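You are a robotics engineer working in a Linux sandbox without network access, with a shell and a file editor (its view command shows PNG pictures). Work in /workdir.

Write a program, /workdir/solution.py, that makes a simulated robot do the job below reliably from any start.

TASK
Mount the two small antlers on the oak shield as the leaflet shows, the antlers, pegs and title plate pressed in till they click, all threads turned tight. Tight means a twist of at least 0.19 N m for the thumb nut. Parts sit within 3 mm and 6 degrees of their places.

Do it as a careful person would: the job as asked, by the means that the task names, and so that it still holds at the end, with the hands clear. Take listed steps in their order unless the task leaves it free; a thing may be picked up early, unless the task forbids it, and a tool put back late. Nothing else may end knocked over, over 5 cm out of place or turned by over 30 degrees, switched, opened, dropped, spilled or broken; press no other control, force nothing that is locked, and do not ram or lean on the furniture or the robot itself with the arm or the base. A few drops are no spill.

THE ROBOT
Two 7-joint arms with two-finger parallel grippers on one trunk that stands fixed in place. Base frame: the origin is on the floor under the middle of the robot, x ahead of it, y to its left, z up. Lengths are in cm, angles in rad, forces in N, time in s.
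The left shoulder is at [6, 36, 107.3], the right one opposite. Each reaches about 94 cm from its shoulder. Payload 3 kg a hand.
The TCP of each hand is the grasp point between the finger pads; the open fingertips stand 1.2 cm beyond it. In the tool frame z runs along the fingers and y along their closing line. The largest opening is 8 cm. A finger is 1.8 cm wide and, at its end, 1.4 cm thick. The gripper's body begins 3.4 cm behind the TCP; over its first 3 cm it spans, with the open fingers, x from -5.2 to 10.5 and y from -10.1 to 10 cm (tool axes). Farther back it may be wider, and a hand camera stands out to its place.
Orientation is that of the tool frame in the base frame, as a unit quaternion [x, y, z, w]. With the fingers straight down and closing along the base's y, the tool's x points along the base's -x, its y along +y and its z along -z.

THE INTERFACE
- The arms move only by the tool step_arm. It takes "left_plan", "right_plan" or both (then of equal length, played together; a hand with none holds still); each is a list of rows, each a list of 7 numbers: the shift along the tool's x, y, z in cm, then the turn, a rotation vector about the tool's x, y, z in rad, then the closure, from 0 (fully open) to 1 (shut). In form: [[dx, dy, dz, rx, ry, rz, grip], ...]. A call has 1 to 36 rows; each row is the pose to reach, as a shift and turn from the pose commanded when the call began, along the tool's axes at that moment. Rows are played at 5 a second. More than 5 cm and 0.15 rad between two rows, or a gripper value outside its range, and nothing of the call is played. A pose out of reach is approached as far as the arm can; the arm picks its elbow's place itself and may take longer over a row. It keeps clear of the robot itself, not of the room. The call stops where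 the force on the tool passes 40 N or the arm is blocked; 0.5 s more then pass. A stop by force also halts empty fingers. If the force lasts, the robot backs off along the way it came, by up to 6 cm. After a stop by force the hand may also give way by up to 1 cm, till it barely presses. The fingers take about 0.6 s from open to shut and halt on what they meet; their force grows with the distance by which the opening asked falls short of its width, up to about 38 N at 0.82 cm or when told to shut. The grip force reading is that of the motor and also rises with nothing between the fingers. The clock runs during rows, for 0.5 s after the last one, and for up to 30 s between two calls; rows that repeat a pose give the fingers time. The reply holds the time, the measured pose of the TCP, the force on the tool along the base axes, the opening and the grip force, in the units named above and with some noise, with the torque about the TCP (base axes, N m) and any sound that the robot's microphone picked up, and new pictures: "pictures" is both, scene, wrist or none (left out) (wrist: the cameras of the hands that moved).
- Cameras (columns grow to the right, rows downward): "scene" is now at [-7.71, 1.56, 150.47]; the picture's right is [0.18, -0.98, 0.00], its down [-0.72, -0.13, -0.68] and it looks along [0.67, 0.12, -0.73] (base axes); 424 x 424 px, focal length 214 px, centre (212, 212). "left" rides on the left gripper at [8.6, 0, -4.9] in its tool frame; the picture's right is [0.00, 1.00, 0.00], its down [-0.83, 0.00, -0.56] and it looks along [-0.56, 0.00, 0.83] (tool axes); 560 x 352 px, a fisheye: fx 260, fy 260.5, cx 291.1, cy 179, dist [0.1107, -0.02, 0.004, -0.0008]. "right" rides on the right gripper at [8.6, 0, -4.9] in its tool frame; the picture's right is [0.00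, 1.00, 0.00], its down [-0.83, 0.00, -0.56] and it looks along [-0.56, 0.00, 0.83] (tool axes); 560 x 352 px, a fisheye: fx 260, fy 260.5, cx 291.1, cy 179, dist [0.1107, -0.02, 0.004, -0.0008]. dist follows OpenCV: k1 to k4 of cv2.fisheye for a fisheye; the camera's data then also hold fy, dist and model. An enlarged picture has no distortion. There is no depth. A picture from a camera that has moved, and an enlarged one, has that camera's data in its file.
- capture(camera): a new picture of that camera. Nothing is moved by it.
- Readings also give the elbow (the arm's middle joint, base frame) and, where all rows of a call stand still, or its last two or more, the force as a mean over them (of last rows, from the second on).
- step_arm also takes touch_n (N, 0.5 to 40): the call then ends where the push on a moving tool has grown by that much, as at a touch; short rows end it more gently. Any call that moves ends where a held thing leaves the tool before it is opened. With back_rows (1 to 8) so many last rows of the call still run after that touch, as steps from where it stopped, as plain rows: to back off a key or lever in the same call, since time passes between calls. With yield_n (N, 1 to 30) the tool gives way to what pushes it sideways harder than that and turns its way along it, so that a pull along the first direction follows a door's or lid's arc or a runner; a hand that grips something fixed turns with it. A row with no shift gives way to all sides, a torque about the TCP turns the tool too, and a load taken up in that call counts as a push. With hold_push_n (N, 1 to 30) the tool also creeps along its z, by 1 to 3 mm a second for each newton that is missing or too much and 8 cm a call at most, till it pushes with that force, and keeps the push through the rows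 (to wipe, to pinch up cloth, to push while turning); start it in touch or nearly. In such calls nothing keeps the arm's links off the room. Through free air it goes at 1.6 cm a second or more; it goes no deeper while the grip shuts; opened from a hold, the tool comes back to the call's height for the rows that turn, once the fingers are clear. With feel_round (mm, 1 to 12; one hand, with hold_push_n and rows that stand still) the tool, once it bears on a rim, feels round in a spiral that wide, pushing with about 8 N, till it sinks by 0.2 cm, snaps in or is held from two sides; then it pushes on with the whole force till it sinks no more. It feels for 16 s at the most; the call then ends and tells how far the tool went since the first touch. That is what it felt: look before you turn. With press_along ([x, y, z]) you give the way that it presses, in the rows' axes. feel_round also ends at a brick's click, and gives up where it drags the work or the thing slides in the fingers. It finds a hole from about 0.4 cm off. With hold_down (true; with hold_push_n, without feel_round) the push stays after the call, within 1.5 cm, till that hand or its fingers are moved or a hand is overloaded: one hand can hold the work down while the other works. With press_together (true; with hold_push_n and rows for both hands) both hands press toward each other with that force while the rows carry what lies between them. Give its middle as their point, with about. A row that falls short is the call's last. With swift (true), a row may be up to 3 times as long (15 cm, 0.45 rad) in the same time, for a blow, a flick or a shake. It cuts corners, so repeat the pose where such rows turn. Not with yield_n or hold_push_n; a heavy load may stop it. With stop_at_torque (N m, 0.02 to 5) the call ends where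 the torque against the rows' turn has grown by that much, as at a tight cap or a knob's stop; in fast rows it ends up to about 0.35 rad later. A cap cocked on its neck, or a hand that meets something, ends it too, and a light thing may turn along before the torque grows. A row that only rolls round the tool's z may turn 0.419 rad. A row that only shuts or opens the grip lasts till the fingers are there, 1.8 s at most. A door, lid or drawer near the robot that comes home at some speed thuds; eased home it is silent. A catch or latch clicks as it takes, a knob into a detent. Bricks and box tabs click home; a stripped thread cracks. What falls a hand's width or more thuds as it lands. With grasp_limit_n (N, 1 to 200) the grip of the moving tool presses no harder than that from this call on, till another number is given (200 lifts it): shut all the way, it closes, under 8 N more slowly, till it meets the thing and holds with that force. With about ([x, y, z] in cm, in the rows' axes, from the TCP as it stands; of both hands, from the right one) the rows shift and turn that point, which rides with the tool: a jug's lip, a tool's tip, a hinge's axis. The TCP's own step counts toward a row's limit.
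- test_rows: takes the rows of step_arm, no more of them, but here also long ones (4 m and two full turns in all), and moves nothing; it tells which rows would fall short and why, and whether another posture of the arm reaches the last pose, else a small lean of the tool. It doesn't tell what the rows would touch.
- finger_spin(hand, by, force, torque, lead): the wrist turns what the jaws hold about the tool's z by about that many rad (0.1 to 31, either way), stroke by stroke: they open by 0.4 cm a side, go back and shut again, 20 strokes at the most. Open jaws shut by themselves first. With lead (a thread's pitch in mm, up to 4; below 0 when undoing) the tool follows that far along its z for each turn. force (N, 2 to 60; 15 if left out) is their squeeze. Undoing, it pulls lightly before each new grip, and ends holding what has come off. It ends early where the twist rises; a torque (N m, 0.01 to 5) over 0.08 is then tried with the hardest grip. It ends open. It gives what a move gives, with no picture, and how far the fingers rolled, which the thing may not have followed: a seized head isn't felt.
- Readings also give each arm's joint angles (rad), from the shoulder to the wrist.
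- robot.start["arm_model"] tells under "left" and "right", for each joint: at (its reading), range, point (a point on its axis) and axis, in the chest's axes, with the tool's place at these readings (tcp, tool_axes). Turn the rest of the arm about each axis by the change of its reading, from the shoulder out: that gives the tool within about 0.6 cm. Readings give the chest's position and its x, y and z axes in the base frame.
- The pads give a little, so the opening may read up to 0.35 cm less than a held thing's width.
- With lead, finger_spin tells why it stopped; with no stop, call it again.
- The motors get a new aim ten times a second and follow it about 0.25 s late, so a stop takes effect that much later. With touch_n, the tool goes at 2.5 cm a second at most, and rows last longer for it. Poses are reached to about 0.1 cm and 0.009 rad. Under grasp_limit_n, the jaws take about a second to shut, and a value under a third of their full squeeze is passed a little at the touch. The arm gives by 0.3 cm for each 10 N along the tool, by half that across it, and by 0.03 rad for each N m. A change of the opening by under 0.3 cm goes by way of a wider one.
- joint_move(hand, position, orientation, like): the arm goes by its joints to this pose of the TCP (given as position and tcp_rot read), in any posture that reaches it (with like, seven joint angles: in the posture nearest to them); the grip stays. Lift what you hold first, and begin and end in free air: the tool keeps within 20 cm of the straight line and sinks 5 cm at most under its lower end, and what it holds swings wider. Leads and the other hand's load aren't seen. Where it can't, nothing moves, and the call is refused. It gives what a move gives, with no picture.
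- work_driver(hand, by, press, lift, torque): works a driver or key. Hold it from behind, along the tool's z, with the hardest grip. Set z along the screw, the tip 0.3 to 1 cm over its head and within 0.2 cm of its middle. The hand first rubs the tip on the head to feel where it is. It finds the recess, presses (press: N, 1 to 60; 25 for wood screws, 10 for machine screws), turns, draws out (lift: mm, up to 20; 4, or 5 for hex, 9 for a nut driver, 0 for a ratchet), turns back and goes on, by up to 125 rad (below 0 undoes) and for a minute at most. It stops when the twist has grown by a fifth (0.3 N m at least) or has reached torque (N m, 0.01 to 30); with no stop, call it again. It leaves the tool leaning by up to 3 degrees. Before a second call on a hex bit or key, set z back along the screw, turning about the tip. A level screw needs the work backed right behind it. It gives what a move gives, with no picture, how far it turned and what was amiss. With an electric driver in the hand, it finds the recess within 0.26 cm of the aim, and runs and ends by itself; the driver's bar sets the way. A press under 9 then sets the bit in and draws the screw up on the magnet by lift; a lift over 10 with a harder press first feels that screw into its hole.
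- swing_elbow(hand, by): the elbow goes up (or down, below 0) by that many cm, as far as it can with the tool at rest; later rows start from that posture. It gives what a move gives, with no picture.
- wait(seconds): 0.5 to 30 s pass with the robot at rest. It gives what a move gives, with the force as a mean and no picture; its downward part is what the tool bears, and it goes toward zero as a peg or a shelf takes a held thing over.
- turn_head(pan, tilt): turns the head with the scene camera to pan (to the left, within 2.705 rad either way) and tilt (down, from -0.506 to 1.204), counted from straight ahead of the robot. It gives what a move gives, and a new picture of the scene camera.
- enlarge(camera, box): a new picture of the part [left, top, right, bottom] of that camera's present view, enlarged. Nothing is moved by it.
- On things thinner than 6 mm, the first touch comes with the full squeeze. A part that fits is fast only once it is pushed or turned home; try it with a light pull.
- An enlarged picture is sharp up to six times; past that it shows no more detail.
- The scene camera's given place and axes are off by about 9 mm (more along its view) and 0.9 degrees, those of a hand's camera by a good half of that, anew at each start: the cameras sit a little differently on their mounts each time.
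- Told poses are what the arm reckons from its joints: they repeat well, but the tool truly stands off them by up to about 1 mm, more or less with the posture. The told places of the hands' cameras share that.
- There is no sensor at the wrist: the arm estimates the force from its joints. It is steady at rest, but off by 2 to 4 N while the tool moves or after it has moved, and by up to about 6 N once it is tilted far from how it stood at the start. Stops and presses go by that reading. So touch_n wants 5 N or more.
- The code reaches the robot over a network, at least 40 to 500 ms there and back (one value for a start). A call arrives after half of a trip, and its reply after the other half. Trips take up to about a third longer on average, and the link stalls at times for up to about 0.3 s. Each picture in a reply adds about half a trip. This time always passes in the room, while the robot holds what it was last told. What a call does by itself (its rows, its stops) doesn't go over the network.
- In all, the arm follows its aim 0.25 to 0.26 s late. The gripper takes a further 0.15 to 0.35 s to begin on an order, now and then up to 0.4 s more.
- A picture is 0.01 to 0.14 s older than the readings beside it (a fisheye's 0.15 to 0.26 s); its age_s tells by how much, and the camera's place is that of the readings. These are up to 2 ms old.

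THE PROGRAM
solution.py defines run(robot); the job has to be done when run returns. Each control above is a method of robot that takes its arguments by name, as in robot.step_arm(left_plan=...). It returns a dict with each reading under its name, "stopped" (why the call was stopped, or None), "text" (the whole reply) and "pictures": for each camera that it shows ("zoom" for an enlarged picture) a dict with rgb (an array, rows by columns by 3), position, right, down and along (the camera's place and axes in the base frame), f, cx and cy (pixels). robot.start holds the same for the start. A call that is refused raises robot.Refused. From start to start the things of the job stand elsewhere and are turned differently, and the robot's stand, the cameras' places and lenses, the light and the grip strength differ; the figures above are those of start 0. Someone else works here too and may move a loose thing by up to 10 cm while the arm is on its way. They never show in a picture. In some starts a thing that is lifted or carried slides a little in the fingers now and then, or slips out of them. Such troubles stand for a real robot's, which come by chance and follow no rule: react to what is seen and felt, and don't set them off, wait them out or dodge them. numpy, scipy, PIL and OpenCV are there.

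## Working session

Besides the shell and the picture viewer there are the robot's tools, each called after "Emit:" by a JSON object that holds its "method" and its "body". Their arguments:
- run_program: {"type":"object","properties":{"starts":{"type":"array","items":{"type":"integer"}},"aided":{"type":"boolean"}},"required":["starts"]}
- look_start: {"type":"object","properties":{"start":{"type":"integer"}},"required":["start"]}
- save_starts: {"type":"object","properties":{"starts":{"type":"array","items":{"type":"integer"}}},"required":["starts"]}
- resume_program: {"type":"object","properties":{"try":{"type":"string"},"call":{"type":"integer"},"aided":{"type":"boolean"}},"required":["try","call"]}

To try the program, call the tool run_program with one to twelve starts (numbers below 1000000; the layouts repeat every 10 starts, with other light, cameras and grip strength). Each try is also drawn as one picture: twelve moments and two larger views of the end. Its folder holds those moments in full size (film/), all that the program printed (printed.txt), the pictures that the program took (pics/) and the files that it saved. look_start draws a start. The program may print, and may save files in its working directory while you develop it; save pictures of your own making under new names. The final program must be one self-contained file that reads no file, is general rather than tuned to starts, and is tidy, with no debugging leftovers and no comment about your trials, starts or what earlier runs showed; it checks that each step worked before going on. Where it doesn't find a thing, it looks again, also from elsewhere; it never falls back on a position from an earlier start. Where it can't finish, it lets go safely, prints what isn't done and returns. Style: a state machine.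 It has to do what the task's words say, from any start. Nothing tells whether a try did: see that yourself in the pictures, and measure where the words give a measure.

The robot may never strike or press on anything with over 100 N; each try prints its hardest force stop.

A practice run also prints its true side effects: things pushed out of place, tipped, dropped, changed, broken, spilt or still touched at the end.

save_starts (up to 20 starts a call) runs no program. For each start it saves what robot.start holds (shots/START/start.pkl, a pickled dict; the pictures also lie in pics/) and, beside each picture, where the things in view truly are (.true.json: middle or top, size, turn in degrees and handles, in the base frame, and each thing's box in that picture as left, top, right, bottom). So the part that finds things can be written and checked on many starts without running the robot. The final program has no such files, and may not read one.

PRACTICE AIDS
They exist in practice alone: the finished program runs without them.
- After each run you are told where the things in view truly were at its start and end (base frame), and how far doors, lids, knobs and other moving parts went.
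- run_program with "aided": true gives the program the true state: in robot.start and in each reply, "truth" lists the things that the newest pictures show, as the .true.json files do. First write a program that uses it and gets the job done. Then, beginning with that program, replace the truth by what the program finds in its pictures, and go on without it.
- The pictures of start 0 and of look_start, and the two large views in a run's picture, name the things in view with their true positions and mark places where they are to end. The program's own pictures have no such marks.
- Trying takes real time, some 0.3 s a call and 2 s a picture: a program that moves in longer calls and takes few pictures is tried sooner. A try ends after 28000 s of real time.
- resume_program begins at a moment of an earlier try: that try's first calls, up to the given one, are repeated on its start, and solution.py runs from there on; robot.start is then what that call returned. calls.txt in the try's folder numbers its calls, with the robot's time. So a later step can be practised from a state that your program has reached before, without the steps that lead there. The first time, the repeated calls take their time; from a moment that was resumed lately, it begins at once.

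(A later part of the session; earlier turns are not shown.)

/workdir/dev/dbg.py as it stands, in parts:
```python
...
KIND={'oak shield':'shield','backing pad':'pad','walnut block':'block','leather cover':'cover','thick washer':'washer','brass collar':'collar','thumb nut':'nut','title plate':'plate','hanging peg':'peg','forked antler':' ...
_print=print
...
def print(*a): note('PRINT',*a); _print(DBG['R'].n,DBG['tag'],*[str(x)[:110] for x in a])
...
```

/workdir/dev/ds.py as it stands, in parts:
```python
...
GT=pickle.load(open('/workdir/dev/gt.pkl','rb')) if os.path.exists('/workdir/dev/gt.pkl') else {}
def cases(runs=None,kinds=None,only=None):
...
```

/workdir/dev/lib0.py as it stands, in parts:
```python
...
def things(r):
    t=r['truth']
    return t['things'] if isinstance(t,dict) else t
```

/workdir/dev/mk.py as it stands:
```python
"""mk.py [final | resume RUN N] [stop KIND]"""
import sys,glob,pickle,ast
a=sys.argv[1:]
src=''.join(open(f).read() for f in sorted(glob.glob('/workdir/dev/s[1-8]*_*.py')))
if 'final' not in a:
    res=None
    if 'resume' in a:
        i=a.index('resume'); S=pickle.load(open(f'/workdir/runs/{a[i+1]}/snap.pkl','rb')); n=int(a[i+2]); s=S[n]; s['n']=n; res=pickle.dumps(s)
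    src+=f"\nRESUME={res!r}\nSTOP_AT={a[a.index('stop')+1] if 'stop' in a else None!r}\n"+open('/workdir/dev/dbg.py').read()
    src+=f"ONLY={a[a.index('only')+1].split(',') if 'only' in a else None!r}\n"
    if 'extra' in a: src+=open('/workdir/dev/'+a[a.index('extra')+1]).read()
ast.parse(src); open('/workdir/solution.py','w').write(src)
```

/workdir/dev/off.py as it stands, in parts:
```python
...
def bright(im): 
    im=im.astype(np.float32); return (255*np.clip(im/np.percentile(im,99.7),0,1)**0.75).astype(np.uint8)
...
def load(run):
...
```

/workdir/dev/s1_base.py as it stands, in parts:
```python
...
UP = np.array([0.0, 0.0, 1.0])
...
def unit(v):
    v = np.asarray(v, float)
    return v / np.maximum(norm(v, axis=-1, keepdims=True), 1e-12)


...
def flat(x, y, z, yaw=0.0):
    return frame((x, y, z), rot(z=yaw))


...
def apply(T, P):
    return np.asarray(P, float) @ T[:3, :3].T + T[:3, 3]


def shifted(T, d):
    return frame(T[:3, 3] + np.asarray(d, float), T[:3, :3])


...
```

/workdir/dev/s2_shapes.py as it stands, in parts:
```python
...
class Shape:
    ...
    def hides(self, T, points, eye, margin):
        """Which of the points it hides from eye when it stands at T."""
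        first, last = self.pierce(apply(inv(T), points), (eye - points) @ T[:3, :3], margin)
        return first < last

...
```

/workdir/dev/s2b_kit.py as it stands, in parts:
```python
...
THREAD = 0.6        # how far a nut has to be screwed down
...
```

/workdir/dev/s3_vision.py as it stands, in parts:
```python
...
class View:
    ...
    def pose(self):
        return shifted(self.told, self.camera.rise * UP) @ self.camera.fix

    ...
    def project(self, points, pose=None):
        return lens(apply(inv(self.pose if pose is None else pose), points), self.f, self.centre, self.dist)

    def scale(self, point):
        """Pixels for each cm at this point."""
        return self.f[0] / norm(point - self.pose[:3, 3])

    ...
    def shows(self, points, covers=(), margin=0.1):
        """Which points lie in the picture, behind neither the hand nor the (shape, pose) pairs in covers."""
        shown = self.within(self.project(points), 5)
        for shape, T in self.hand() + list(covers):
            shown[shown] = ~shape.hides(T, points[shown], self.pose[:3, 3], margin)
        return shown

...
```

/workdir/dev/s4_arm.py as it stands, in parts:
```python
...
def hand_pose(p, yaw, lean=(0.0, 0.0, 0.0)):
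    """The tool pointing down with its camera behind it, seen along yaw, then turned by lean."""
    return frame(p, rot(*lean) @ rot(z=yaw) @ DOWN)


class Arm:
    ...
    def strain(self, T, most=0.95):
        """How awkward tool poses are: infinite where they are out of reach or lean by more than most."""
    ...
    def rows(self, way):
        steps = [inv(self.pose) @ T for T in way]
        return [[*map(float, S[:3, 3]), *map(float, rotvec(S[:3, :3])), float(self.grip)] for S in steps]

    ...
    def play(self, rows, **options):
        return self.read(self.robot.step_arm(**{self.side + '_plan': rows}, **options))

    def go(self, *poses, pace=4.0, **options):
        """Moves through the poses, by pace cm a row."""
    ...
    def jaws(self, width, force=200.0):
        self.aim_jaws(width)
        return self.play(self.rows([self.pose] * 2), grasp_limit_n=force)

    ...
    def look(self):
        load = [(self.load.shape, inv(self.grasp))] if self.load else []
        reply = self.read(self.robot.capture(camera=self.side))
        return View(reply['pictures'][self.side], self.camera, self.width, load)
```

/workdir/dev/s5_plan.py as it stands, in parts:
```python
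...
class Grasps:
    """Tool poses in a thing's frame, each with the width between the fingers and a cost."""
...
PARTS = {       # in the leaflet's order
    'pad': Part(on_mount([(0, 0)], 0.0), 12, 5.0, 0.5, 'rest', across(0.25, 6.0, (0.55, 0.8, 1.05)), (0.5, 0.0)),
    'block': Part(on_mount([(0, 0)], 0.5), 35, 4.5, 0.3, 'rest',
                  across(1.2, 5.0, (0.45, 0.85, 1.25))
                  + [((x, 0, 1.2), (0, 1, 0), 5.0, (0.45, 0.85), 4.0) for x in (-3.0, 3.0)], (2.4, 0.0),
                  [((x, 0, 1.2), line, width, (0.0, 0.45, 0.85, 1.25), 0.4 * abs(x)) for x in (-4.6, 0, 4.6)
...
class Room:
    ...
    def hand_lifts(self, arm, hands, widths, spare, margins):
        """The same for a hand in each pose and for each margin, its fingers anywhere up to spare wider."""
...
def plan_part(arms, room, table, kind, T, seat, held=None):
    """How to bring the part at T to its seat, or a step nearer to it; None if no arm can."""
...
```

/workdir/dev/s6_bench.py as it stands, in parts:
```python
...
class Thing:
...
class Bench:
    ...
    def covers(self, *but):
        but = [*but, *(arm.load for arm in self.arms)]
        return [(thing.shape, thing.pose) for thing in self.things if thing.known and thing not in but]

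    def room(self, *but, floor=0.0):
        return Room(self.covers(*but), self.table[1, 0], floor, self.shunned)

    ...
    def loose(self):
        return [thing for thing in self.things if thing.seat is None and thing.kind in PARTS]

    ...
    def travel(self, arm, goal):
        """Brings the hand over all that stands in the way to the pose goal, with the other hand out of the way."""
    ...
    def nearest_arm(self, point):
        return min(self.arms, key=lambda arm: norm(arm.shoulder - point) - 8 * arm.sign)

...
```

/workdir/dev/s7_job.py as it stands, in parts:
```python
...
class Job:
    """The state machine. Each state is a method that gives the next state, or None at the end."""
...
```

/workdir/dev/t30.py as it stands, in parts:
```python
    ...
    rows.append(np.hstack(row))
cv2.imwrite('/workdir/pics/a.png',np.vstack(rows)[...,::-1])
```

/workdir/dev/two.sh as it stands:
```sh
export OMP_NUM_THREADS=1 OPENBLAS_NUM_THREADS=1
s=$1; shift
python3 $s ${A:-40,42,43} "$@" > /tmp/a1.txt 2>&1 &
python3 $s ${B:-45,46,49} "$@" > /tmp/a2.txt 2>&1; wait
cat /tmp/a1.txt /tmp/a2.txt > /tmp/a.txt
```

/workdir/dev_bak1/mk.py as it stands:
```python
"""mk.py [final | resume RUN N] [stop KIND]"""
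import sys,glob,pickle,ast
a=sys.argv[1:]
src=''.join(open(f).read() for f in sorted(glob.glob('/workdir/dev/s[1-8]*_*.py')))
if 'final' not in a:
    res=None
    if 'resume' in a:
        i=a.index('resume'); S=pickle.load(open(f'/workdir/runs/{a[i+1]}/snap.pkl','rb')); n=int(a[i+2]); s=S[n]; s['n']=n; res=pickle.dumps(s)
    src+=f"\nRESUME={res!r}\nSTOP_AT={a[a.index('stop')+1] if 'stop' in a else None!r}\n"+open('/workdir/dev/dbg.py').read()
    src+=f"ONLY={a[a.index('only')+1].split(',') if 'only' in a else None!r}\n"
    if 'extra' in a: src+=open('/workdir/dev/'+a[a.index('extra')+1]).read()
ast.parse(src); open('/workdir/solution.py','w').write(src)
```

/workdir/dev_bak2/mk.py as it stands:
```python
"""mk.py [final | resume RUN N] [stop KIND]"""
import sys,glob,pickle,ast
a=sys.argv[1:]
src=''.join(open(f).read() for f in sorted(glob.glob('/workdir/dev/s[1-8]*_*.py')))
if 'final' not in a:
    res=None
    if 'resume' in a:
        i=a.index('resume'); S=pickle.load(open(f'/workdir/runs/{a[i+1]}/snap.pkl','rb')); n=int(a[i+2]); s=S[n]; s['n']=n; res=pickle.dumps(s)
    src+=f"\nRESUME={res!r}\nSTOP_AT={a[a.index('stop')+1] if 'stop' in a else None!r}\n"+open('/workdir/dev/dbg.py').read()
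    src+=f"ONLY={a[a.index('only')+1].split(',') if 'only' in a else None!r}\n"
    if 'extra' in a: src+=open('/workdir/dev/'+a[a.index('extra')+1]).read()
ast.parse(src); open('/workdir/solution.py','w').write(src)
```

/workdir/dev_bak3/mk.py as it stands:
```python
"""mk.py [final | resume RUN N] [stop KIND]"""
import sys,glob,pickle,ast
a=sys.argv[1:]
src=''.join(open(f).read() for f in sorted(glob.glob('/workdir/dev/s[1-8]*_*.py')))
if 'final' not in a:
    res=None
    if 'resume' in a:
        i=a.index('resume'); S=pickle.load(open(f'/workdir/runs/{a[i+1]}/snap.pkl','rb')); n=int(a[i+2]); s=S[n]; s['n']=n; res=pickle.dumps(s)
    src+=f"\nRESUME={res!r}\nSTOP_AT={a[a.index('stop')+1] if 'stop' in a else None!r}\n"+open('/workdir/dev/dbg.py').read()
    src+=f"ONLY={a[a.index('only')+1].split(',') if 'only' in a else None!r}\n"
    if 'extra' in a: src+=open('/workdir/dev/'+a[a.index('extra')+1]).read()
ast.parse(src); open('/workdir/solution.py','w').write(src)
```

```bash
cd /workdir/runs; for f in 0[12]*/trace.txt; do case $f in 029*) continue;; esac; awk -v f=${f%/*} '/ == /{st=$3} /left the tool/ && !/PRINT/{print f, st, substr($0,1,200)}' $f; done | cut -c1-230 | head -30; awk '/ == /{st=$3} /left the tool/{print st}' 029*/trace.txt | wc -l
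```

```text
017_start20 pad.insert   52     l {} [64.64 26.88 83.61] w 4.75 F [ 1.6 -2.5 -1.1] Tz -0.16 stopped in row 18 (left hand): the held thing left the tool; cp is now the measured one
018_start22 block.insert   69     l {} [78.63 50.18 84.15] w 0.0 F [ 1.4 -0.6 -0.8] Tz -0.04 heard: thud | stopped in row 10 (left hand): the held thing left the tool; cp is now the measured one
018_start22 forked.insert  131     l {} [76.88 27.11 85.48] w 0.0 F [ 1.6  1.4 -0.6] Tz -0.08 stopped in row 2 (left hand): the held thing left the tool; cp is now the measured one
018_start25 forked.insert   89     l {} [86.44 45.58 87.41] w 0.0 F [-1.7 -2.5  0.9] Tz -0.19 stopped in row 8 (left hand): the held thing left the tool; cp is now the measured one
025_start21 forked.insert  143     l {} [81.66 20.43 85.83] w 0.0 F [-0.5 -0.3  0.6] Tz -0.14 stopped in row 4 (left hand): the held thing left the tool; cp is now the measured one
025_start26 forked.insert  103     l {} [81.92 34.83 87.06] w 0.0 F [-2.8  0.5 -1.6] Tz 0.23 stopped in row 15 (left hand): the held thing left the tool; cp is now the measured one
026_start22 forked.insert  100     l {} [86.67 57.51 85.99] w 0.0 F [ 2.2  1.6 -1. ] Tz 0.05 stopped in row 5 (left hand): the held thing left the tool; cp is now the measured one
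026_start22 forked.set_down  117     l {} [80.46 52.69 82.81] w 4.55 F [2.7 1.5 0. ] Tz 0.03 stopped in row 9 (left hand): the held thing left the tool; cp is now the measured one
026_start22 forked.set_down  183     l {} [65.56 40.26 82.19] w 0.0 F [ 1.   0.9 -2.6] Tz 0.0 stopped in row 9 (left hand): the held thing left the tool; cp is now the measured one
026_start23 forked.insert  101     l {} [86.58 57.78 86.56] w 0.0 F [ 0.1 -0.7  1.5] Tz 0.06 stopped in row 6 (left hand): the held thing left the tool; cp is now the measured one
027_start30 nut.insert  148     l {} [72.13 25.13 84.18] w 0.0 F [-0.6 -1.2  0.6] Tz -0.19 stopped in row 12 (left hand): the held thing left the tool; cp is now the measured one
027_start30 nut.insert  164     l {} [86.29 15.03 84.6 ] w 0.0 F [ 0.1 -1.8  1. ] Tz 0.02 stopped in row 8 (left hand): the held thing left the tool; cp is now the measured one
027_start30 nut.insert  366     l {} [64.53 20.91 85.5 ] w 0.0 F [-0.7  0.  -0.3] Tz -0.06 stopped in row 4 (left hand): the held thing left the tool; cp is now the measured one
027_start30 nut.insert  420     l {} [65.38 20.76 85.84] w 0.02 F [ 1.1  0.  -1.5] Tz -0.19 stopped in row 5 (left hand): the held thing left the tool; cp is now the measured one
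027_start31 nut.insert  239     l {} [82.91 24.04 92.09] w 1.64 F [-0.3  0.3  0.6] Tz 0.18 stopped in row 5 (left hand): the held thing left the tool; cp is now the measured one
0
```

```bash
cd /workdir/dev; cat > t32.py <<'EOF'
from ds import *
le=lambda T:int(np.degrees(np.arccos(-T[2,2])))
for run,i,d,b,th,far,near in cases(sys.argv[1].split(','),sys.argv[2].split(',') if len(sys.argv)>2 else None):
    if (run,i) not in GT: continue
    T=GT[run,i]; kind=d['kind']; b.things=b.things[:len(d['snap']['things'])]
    for k,part in PARTS.items():
        if k==kind: break
        if k in('pad','block'): continue
        for seat in part.seats:
            t=Thing(k); t.seat=shifted(seat,-THREAD*UP) if k=='nut' else seat; t.pose=b.shield.pose@t.seat; t.known=True
            if not t.shape.hides(t.pose,apply(T,th.shape.body),np.array([70,20,400.]),0.0).any(): b.things.append(t)
    seat=b.shield.pose@PARTS[kind].seats[0]; out=[]; held=None; t=time.time()
    for step in range(6):
        p=plan_part(b.arms,b.room(th),b.table,kind,T,seat,held); held=None
        if not p: out.append('NONE <<<<'); break
        out.append(f"{p.arm.side[0]}{'H' if p.then else 'S' if p.spot is None else 'R'}{p.cost:.0f}")
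        if p.spot is None: break
        T=p.spot
        if p.then: held=(p.then.arm,Grasps([p.then.grasp],[p.then.width],[0]))
    print(run[-2:],i,kind[:4],d['true']['tilt'],'%.0fs'%(time.time()-t),*out,flush=True)
EOF
sh two.sh t32.py; cat /tmp/a.txt | awk '{printf "%-44s%s", $0, (NR%3?"":"\n")}'
```

```text
40 0 cove 13 0s lS1                         40 1 wash 0 1s lS1                          40 2 wash 0 1s lS1                          
40 3 nut 0 1s lS0                           40 4 nut 180 5s lH10 rR2 lS0                40 5 coll 56 1s lS4                         
40 6 coll 0 1s lS1                          40 7 peg 0 1s lS0                           40 8 peg 86 2s lR8 lS4                      
40 9 peg 86 2s lR8 lS4                      40 10 fork 92 10s lH11 rR10 lS2             40 11 thre 157 1s rH9 lS0                   
42 0 cove 7 0s lS0                          42 1 wash 0 1s lS1                          42 2 wash 0 1s lS1                          
42 3 nut 0 1s lS0                           42 4 nut 0 1s lS1                           42 5 coll 0 1s lS1                          
42 6 coll 9 0s lS1                          42 7 plat 180 0s rH11 lS0                   42 8 peg 86 1s lS3                          
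42 9 peg 86 1s lS3                          42 10 peg 0 0s lS3                          42 11 fork 157 9s lR10 rH8 lS0              
42 12 thre 157 1s rH9 lS0                   43 0 cove 2 0s lS0                          43 1 wash 180 1s lS1                        
43 2 wash 0 1s lS1                          43 3 nut 0 1s NONE <<<<                     43 4 nut 0 1s lS1                           
43 5 coll 0 1s lS1                          43 6 coll 48 0s NONE <<<<                   43 7 plat 49 0s NONE <<<<                   
43 8 peg 0 1s lS0                           43 9 peg 86 1s NONE <<<<                    43 10 peg 0 1s lS0                          
43 11 fork 92 10s lH11 rR6 lS2              43 12 thre 157 1s rH10 lS0                  45 0 cove 7 0s NONE <<<<                    
45 1 wash 0 1s lS1                          45 2 wash 0 1s lS0                          45 3 nut 0 1s lS1                           
45 4 coll 9 0s lS1                          45 5 coll 59 0s NONE <<<<                   45 6 peg 86 2s lR11 lS3                     
45 7 peg 85 1s rS4                          45 8 fork 100 10s lH12 rR4 lS2              45 9 thre 50 2s rR4 lS2                     
46 0 cove 11 0s lS0                         46 1 wash 0 1s lS1                          46 2 wash 0 1s lS1                          
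46 3 nut 180 4s lR11 rH9 lS0                46 4 nut 180 0s NONE <<<<                   46 5 coll 0 0s lS1                          
46 6 coll 0 0s lS1                          46 7 plat 180 0s NONE <<<<                  46 8 peg 86 2s lS5                          
46 9 peg 86 2s rR6 lS3                      46 10 peg 91 2s rR10 lS3                    46 11 fork 157 8s lR10 rH8 lS0              
46 12 thre 50 1s rR4 lS2                    49 0 cove 38 0s NONE <<<<                   49 1 wash 165 1s lS1                        
49 2 wash 0 1s NONE <<<<                    49 3 nut 0 1s lS1                           49 5 coll 18 0s NONE <<<<                   
49 6 coll 0 1s lS1                          49 7 plat 160 1s lH13 rR4 lS1               49 8 peg 81 8s lR13 lS4                     
49 9 peg 86 2s lR8 lS4                      49 10 fork 157 19s lH24 rR5 lS2             49 11 thre 25 1s lS1                        
```

```bash
cd /workdir/dev; cat > t33.py <<'EOF'
from ds import *
ims=[]
for spec in sys.argv[1:]:
    r,i=spec.split(':')
    for run,i,d,b,th,far,near in cases([r],None,[int(i)]):
        c=np.array(d['true']['centre']); v=max(near,key=lambda v:v.shows(apply(GT[run,i],th.shape.body),b.covers(th)).mean()); u=v.project(c); h=int(v.scale(c)*(th.shape.radius+5))
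        im=cv2.resize(cv2.getRectSubPix(bright(v.rgb),(2*h,2*h),tuple(map(float,u))),(380,380),interpolation=cv2.INTER_CUBIC); cv2.putText(im,f"{spec} {d['kind']} {c[:2].round()}",(4,16),0,.55,(255,0,0),2); ims.append(im)
while len(ims)%4: ims.append(0*ims[0])
cv2.imwrite('/workdir/pics/a.png',np.vstack([np.hstack(ims[i:i+4]) for i in range(0,len(ims),4)])[...,::-1])
EOF
python3 t33.py 43:3 43:6 43:7 43:9 45:0 45:5 46:4 46:7 49:0 49:2 49:5
```

```text
(no output)
```

View /workdir/pics/a.png

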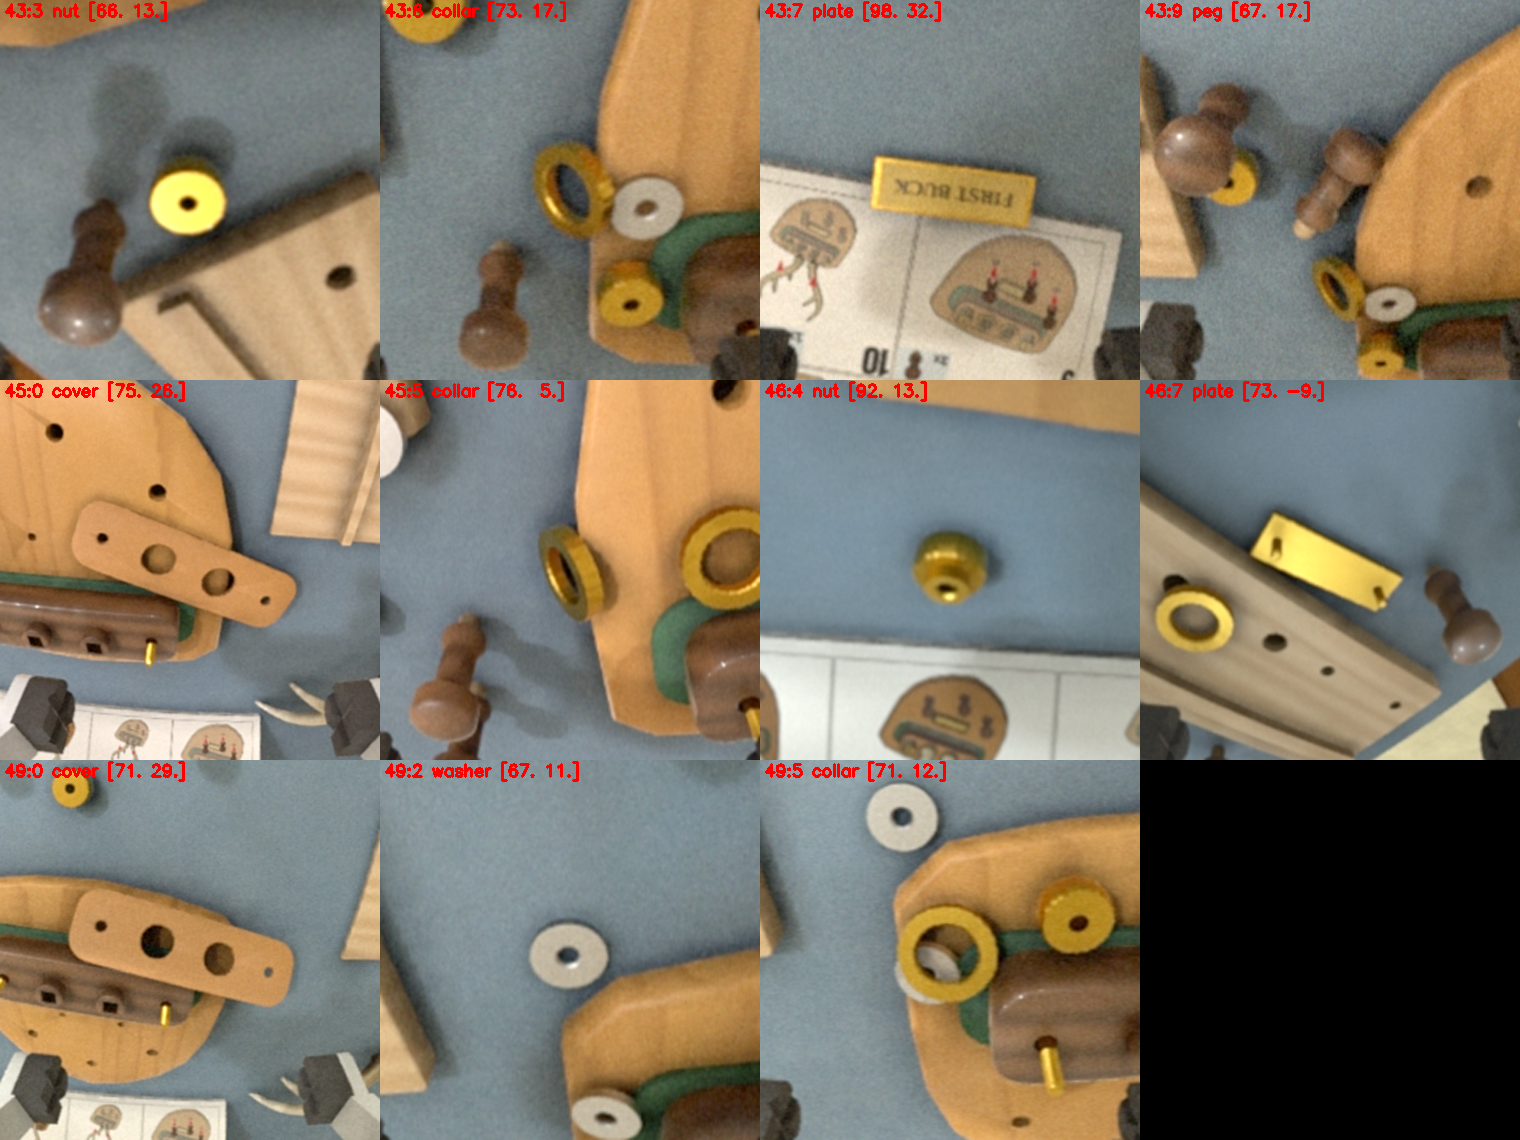

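```bash
cd /workdir/dev; cat > x7.py <<'EOF'
# drag test (debug only)
def choose(self):
    bench,R=self.bench,DBG['R']
    def truth(kind,p):
        tr=[t for t in R.truth if KIND.get(t['name'])==kind]; t=min(tr,key=lambda t:norm(np.array(t['centre'])-p)); return t['centre'],t['tilt']
    for kind,force,h in (('washer',4,0.4),('collar',6,0.6),('plate',4,1.7),('washer',10,0.4),('nut',5,1.6)):
        th=[t for t in bench.loose() if t.kind==kind][force==10]; p=apply(th.pose,h*UP); arm=bench.nearest_arm(p)
        if kind=='collar': p=p+[1.3,0,0]
        best=None
        for yaw in np.arange(12)*np.pi/6:
          for lean in (0,.2,.4):
            T=hand_pose(p,yaw,lean*np.cross(unit((p-arm.shoulder)*[1,1,0]),UP))@flat(0,0,-1.2); c=arm.strain(T)+10*max(bench.room(th).hand_lifts(arm,T[None],np.zeros(1),0,(0.6,))[0,0],0)
            if best is None or c<best[0]: best=c,T
        T=best[1]; arm.jaws(0.0); bench.travel(arm,shifted(T,1.0*UP)); arm.look(); a=truth(kind,p)
        arm.go(shifted(T,-0.5*UP),pace=0.15,touch_n=5)
        d=np.array([-1.5,0,0]) if kind!='plate' else np.array([0,-3.0,0])
        way=[arm.pose]*3+[shifted(arm.pose,d*t) for t in np.linspace(.1,1,10)]
        arm.play(arm.rows(way),hold_push_n=force,press_along=[float(v) for v in -arm.pose[2,:3]])
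        arm.go(shifted(arm.pose,6*UP)); arm.look(); _print(kind,force,round(best[0],1),a,truth(kind,p))
    return None
Job.choose=choose
EOF
python3 -c "
import pickle; print(sorted(pickle.load(open('/workdir/runs/027_start34/snap.pkl','rb')))[:3])"
```

```text
[41, 61, 88]
```

```bash
cd /workdir; python3 dev/mk.py resume 027_start34 41 extra x7.py
```

```text
(no output)
```

Emit:
{"method": "resume_program", "body": {"try": "027_start34", "call": 41, "aided": true}}

```text
start 34: the program ran to its end; ended at 1544 s after 741 calls; force stops 1, the hardest at 40 N; side effects: mount collar on the floor; mount peg on the floor; mount peg on the floor; picture: runs/030_start34/film.png
truly, at the start (base frame, cm): oak shield middle [75.2, 22.7, 77.5], turned 173.0 degrees; backing pad middle [58.6, 48.5, 75.8], turned -90.0 degrees; walnut block middle [76.7, 48.4, 75.7], turned -99.0 degrees; leather cover middle [67.6, 48.5, 75.8], turned -90.0 degrees; thick washer middle [63.5, 3.2, 76.5], turned 179.0 degrees; thick washer middle [63.4, -2.6, 76.5], turned 179.0 degrees; brass collar middle [63.2, -9.3, 76.6], turned 179.0 degrees; brass collar middle [63.1, -16.1, 76.6], turned 179.0 degrees; thumb nut middle [93.3, 24.7, 74.8], turned -96.0 degrees; thumb nut middle [76.3, -11.5, 74.8], turned -134.0 degrees; forked antler middle [91.3, 48.3, 74.9], turned -172.0 degrees; three-point antler middle [87.3, -10.3, 74.8], turned -8.0 degrees; title plate middle [68.9, -14.7, 75.6], turned -91.0 degrees; hanging peg middle [92.8, 12.1, 76.9], turned -25.0 degrees; hanging peg middle [55.4, -4.8, 76.9], turned 154.0 degrees; hanging peg middle [61.4, -22.8, 76.9], turned -119.0 degrees
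truly, at the end (base frame, cm): oak shield middle [75.2, 22.7, 77.5], turned 173.0 degrees; backing pad middle [58.6, 48.5, 75.8], turned -90.0 degrees; walnut block middle [76.7, 48.4, 75.7], turned -99.0 degrees; leather cover middle [67.6, 48.5, 75.8], turned -90.0 degrees; thick washer middle [50.0, -3.6, 75.8], turned -178.0 degrees; thick washer middle [50.3, -9.3, 75.8], turned -177.0 degrees; brass collar middle [52.8, -15.8, 76.6], turned -177.0 degrees; brass collar middle [43.0, -19.5, 0.3], turned 154.0 degrees; thumb nut middle [93.3, 24.7, 74.8], turned -96.0 degrees; thumb nut middle [76.3, -11.5, 74.8], turned -134.0 degrees; forked antler middle [91.3, 48.3, 74.9], turned -172.0 degrees; three-point antler middle [87.3, -10.3, 74.8], turned -8.0 degrees; title plate middle [59.2, -20.6, 76.1], turned -79.0 degrees; hanging peg middle [92.8, 12.1, 76.9], turned -25.0 degrees; hanging peg middle [21.5, -14.5, 1.1], turned -45.0 degrees; hanging peg middle [57.7, -39.5, 1.1], turned -30.0 degrees
5, 75.8], 0)
509 pad.recover choose: row 1 steps farther than a row can; nothing moved
washer 4 0.0 ([50.1, -3.5, 75.8], 0) ([50.0, -3.5, 75.8], 0)
collar 6 0.1 ([52.8, -15.8, 76.6], 0) ([52.8, -15.8, 76.6], 0)
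plate 4 0.1 ([59.2, -20.6, 76.1], 16) ([59.2, -20.6, 76.1], 16)
washer 10 0.0 ([50.0, -3.5, 75.8], 0) ([50.0, -3.5, 75.8], 0)
545 pad.recover choose: row 1 steps farther than a row can; nothing moved
washer 4 0.0 ([50.0, -3.5, 75.8], 0) ([50.0, -3.5, 75.8], 0)
collar 6 0.1 ([52.8, -15.8, 76.6], 0) ([52.8, -15.8, 76.6], 0)
plate 4 0.1 ([59.2, -20.6, 76.1], 16) ([59.2, -20.6, 76.1], 16)
washer 10 0.0 ([50.0, -3.5, 75.8], 0) ([50.0, -3.5, 75.8], 0)
581 pad.recover choose: row 1 steps farther than a row can; nothing moved
washer 4 0.0 ([50.0, -3.5, 75.8], 0) ([50.0, -3.6, 75.8], 0)
collar 6 0.1 ([52.8, -15.8, 76.6], 0) ([52.8, -15.8, 76.6], 0)
plate 4 0.1 ([59.2, -20.6, 76.1], 16) ([59.2, -20.6, 76.1], 16)
washer 10 0.0 ([50.0, -3.6, 75.8], 0) ([50.0, -3.6, 75.8], 0)
617 pad.recover choose: row 1 steps farther than a row can; nothing moved
washer 4 0.0 ([50.0, -3.6, 75.8], 0) ([50.0, -3.6, 75.8], 0)
collar 6 0.1 ([52.8, -15.8, 76.6], 0) ([52.8, -15.8, 76.6], 0)
plate 4 0.1 ([59.2, -20.6, 76.1], 16) ([59.2, -20.6, 76.1], 16)
washer 10 0.0 ([50.0, -3.6, 75.8], 0) ([50.0, -3.6, 75.8], 0)
653 pad.recover choose: row 1 steps farther than a row can; nothing moved
washer 4 0.0 ([50.0, -3.6, 75.8], 0) ([50.0, -3.6, 75.8], 0)
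collar 6 0.1 ([52.8, -15.8, 76.6], 0) ([52.8, -15.8, 76.6], 0)
plate 4 0.1 ([59.2, -20.6, 76.1], 16) ([59.2, -20.6, 76.1], 16)
washer 10 0.0 ([50.0, -3.6, 75.8], 0) ([50.0, -3.6, 75.8], 0)
689 pad.recover choose: row 1 steps farther than a row can; nothing moved
washer 4 0.0 ([50.0, -3.6, 75.8], 0) ([50.0, -3.6, 75.8], 0)
collar 6 0.1 ([52.8, -15.8, 76.6], 0) ([52.8, -15.8, 76.6], 0)
plate 4 0.1 ([59.2, -20.6, 76.1], 16) ([59.2, -20.6, 76.1], 16)
washer 10 0.0 ([50.0, -3.6, 75.8], 0) ([50.0, -3.6, 75.8], 0)
725 pad.recover choose: row 1 steps farther than a row can; nothing moved
washer 4 0.0 ([50.0, -3.6, 75.8], 0) ([50.0, -3.6, 75.8], 0)
collar 6 0.1 ([52.8, -15.8, 76.6], 0) ([52.8, -15.8, 76.6], 0)
plate 4 0.1 ([59.2, -20.6, 76.1], 16) ([59.2, -20.6, 76.1], 16)
washer 10 0.0 ([50.0, -3.6, 75.8], 0) ([50.0, -3.6, 75.8], 0)
761 pad.recover choose: row 1 steps farther than a row can; nothing moved
761 pad.finish not mounted: pad, block, cover, washer, washer, nut, nut, collar, collar, plate, peg, peg, peg, forked antler,
real 1199 pics 180
```

```bash
cd /workdir; head -11 runs/030_start34/printed.txt; head -22 runs/030_start34/trace.txt | cut -c1-260
```

```text
washer 4 0.0 ([63.4, -2.6, 76.5], 0) ([61.9, -2.5, 76.2], 21)
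collar 6 0.1 ([63.1, -16.1, 76.6], 0) ([61.8, -15.9, 76.6], 0)
plate 4 0.1 ([68.0, -14.8, 75.6], 0) ([68.1, -15.8, 75.7], 15)
washer 10 0.0 ([63.6, 2.4, 76.5], 0) ([62.1, 2.4, 76.2], 21)
77  choose: row 1 steps farther than a row can; nothing moved
washer 4 0.0 ([61.6, -3.2, 76.2], 19) ([60.9, -3.3, 75.8], 0)
collar 6 0.1 ([61.9, -16.8, 76.6], 0) ([58.4, -16.6, 75.2], 34)
plate 4 0.1 ([68.0, -15.7, 75.7], 15) ([68.0, -16.5, 75.7], 15)
washer 10 0.0 ([61.4, 1.7, 75.8], 0) ([60.2, 1.6, 75.8], 0)
113 pad.recover choose: row 1 steps farther than a row can; nothing moved
washer 4 0.0 ([60.1, -4.2, 75.8], 0) ([58.9, -4.3, 75.8], 0)
  42     l {'grasp_limit_n': 200.0} [ 42.09  35.99 103.32] w 0.0 F [-0.8 -0.7  0.4] Tz -0.03 
  47     l {'touch_n': 5} [63.33 -2.59 77.92] w 0.0 F [-0.6 -1.8  0.7] Tz 0.12 stopped in row 11 (left hand): TOUCH
  48     l {'hold_push_n': 4} [61.98 -2.55 77.91] w 0.0 F [0.7 1.4 5. ] Tz 0.01 
  51     l {'grasp_limit_n': 200.0} [61.88 -2.51 83.66] w 0.0 F [-2.1 -1.3 -1. ] Tz -0.11 
  54     l {'touch_n': 5} [ 64.15 -15.87  78.24] w 0.0 F [-0.5  0.5  0.5] Tz 0.0 stopped in row 9 (left hand): TOUCH
  55     l {'hold_push_n': 6} [ 62.89 -15.89  78.01] w 0.0 F [ 5.1 -0.9  5.4] Tz 0.01 
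  58     l {'grasp_limit_n': 200.0} [ 62.66 -15.89  83.48] w 0.0 F [-1.7  0.5 -1. ] Tz 0.01 
  61     l {'touch_n': 5} [ 68.58 -14.52  78.01] w 0.0 F [-0.6  0.2 -0.1] Tz -0.02 stopped in row 7 (left hand): TOUCH
  62     l {'hold_push_n': 4} [ 68.6  -17.48  77.9 ] w 0.0 F [-1.7  5.1  5.2] Tz 0.04 
  65     l {'grasp_limit_n': 200.0} [ 68.56 -17.48  83.74] w 0.0 F [-1.5 -1.  -0.7] Tz 0.08 
  68     l {'touch_n': 5} [63.4   3.22 77.91] w 0.0 F [-0.9  0.4 -0.7] Tz 0.12 stopped in row 9 (left hand): TOUCH
  69     l {'hold_push_n': 10} [62.24  3.2  77.89] w 0.0 F [ 3.5  1.3 10.4] Tz 0.08 
  72     l {'grasp_limit_n': 200.0} [61.92  3.19 83.24] w 0.0 F [-0.4 -0.4 -1.4] Tz 0.06 
  73     l {} [84.91 19.13 83.74] w 0.0 F [-0.5  0.7 -0.2] Tz -0.01 left hand out of reach, approached as far as the arm can: row 9 (row 9: the arm is stretched; short by 1.6 cm and 0.035 rad)
  74     l {} [84.95 19.23 83.59] w 0.0 F [ 0.3  0.9 -0.2] Tz 0.01 left hand out of reach, approached as far as the arm can: row 1 (row 1: the arm is stretched; short by 1.8 cm and 0.035 rad)
  75     l {} [84.92 19.22 83.55] w 0.0 F [-0.1  0.6 -1.3] Tz 0.13 left hand out of reach, approached as far as the arm can: row 1 (row 1: the arm is stretched; short by 3.8 cm and 0.087 rad)
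  77     l {'touch_n': 5} [84.99 19.56 83.3 ] w 0.0 F [0.4 0.4 0. ] Tz 0.12 left hand out of reach, approached as far as the arm can: row 4 (row 4: the arm is stretched; short by 0.4 cm and 0.0 rad)
  77 PRINT choose: row 1 steps farther than a row can; nothing moved
  77 == pad.recover tries 1 t 150.9
  78     l {'grasp_limit_n': 200.0} [85.02 19.5  83.31] w 1.01 F [ 0.1  0.7 -0.6] Tz -0.01 
  80     l {'grasp_limit_n': 200.0} [84.84 19.54 92.29] w 0.0 F [0.6 0.2 0.5] Tz 0.07 
  83     l {'touch_n': 5} [63.34 -2.52 77.93] w 0.0 F [-0.5 -0.2  1.2] Tz 0.08 stopped in row 9 (left hand): TOUCH
```

```bash
cd /workdir; ls; ls dev; wc -l dev/s*.py; cat dev/mk.py; cat dev/ed.py
```

```text
dev
dev_bak1
dev_bak2
dev_bak3
pics
runs
shots
solution.py
start0
tab.py
ba1.py
ba2.out
ba2.pkl
ba2.py
ba2s.out
ba2s.pkl
basin_f.pkl
basin_t.pkl
c1.py
c2.py
c3.py
c4.py
cal13.pkl
cal7.pkl
cal7.py
cal7b.py
cal7c.py
col.pkl
dbg.py
ds.py
e1.py
e10.py
e11.py
e12.py
e2.py
e3.py
e4.py
e5.py
e6.py
e7.py
e8.py
e9.py
ed.py
gt.pkl
gt.py
lg.py
lib0.py
lm.py
lz.py
m1.py
m2.py
m3.py
m4.py
m5.py
m6.py
m7.py
m8.py
maps.py
mk.py
mk.sh
mont.py
off.py
p1.py
p2.py
p3.py
p4.py
p5.py
pr.py
s1_base.py
s2_shapes.py
s2b_kit.py
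s3_vision.py
s3b_scan.py
s4_arm.py
s5_plan.py
s6_bench.py
s7_job.py
t1.py
t10.py
t11.py
t12.py
t13.py
t14.py
t15.py
t16.py
t17.py
t18.py
t19.py
t2.py
t20.py
t21.py
t22.py
t23.py
t24.py
t25.py
t26.py
t27.py
t28.py
t29.py
t3.py
t30.py
t31.py
t32.py
t33.py
t4.py
t5.py
t6.py
t7.py
t8.py
t9.py
ten.pkl
text.pkl
two.sh
u1.py
u2.py
u3.py
u4.py
u5.py
u6.py
u7.py
x1.py
x2.py
x3.py
x4.py
x5.py
x6.py
x7.py
xlib.py
    89 dev/s1_base.py
   220 dev/s2_shapes.py
   187 dev/s2b_kit.py
   328 dev/s3_vision.py
   109 dev/s3b_scan.py
   163 dev/s4_arm.py
   431 dev/s5_plan.py
   310 dev/s6_bench.py
   509 dev/s7_job.py
  2346 total
"""mk.py [final | resume RUN N] [stop KIND]"""
import sys,glob,pickle,ast
a=sys.argv[1:]
src=''.join(open(f).read() for f in sorted(glob.glob('/workdir/dev/s[1-8]*_*.py')))
if 'final' not in a:
    res=None
    if 'resume' in a:
        i=a.index('resume'); S=pickle.load(open(f'/workdir/runs/{a[i+1]}/snap.pkl','rb')); n=int(a[i+2]); s=S[n]; s['n']=n; res=pickle.dumps(s)
    src+=f"\nRESUME={res!r}\nSTOP_AT={a[a.index('stop')+1] if 'stop' in a else None!r}\n"+open('/workdir/dev/dbg.py').read()
    src+=f"ONLY={a[a.index('only')+1].split(',') if 'only' in a else None!r}\n"
    if 'extra' in a: src+=open('/workdir/dev/'+a[a.index('extra')+1]).read()
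ast.parse(src); open('/workdir/solution.py','w').write(src)
def sub(p,*pairs):
    s=open(p).read()
    for a,b in pairs:
        assert s.count(a)==1,(p,a,s.count(a))
        s=s.replace(a,b)
    open(p,'w').write(s)
def cut(p,a,b,new):
    s=open(p).read(); i=s.index(a); j=s.index(b,i) if b else len(s)
    open(p,'w').write(s[:i]+new+s[j:])
```

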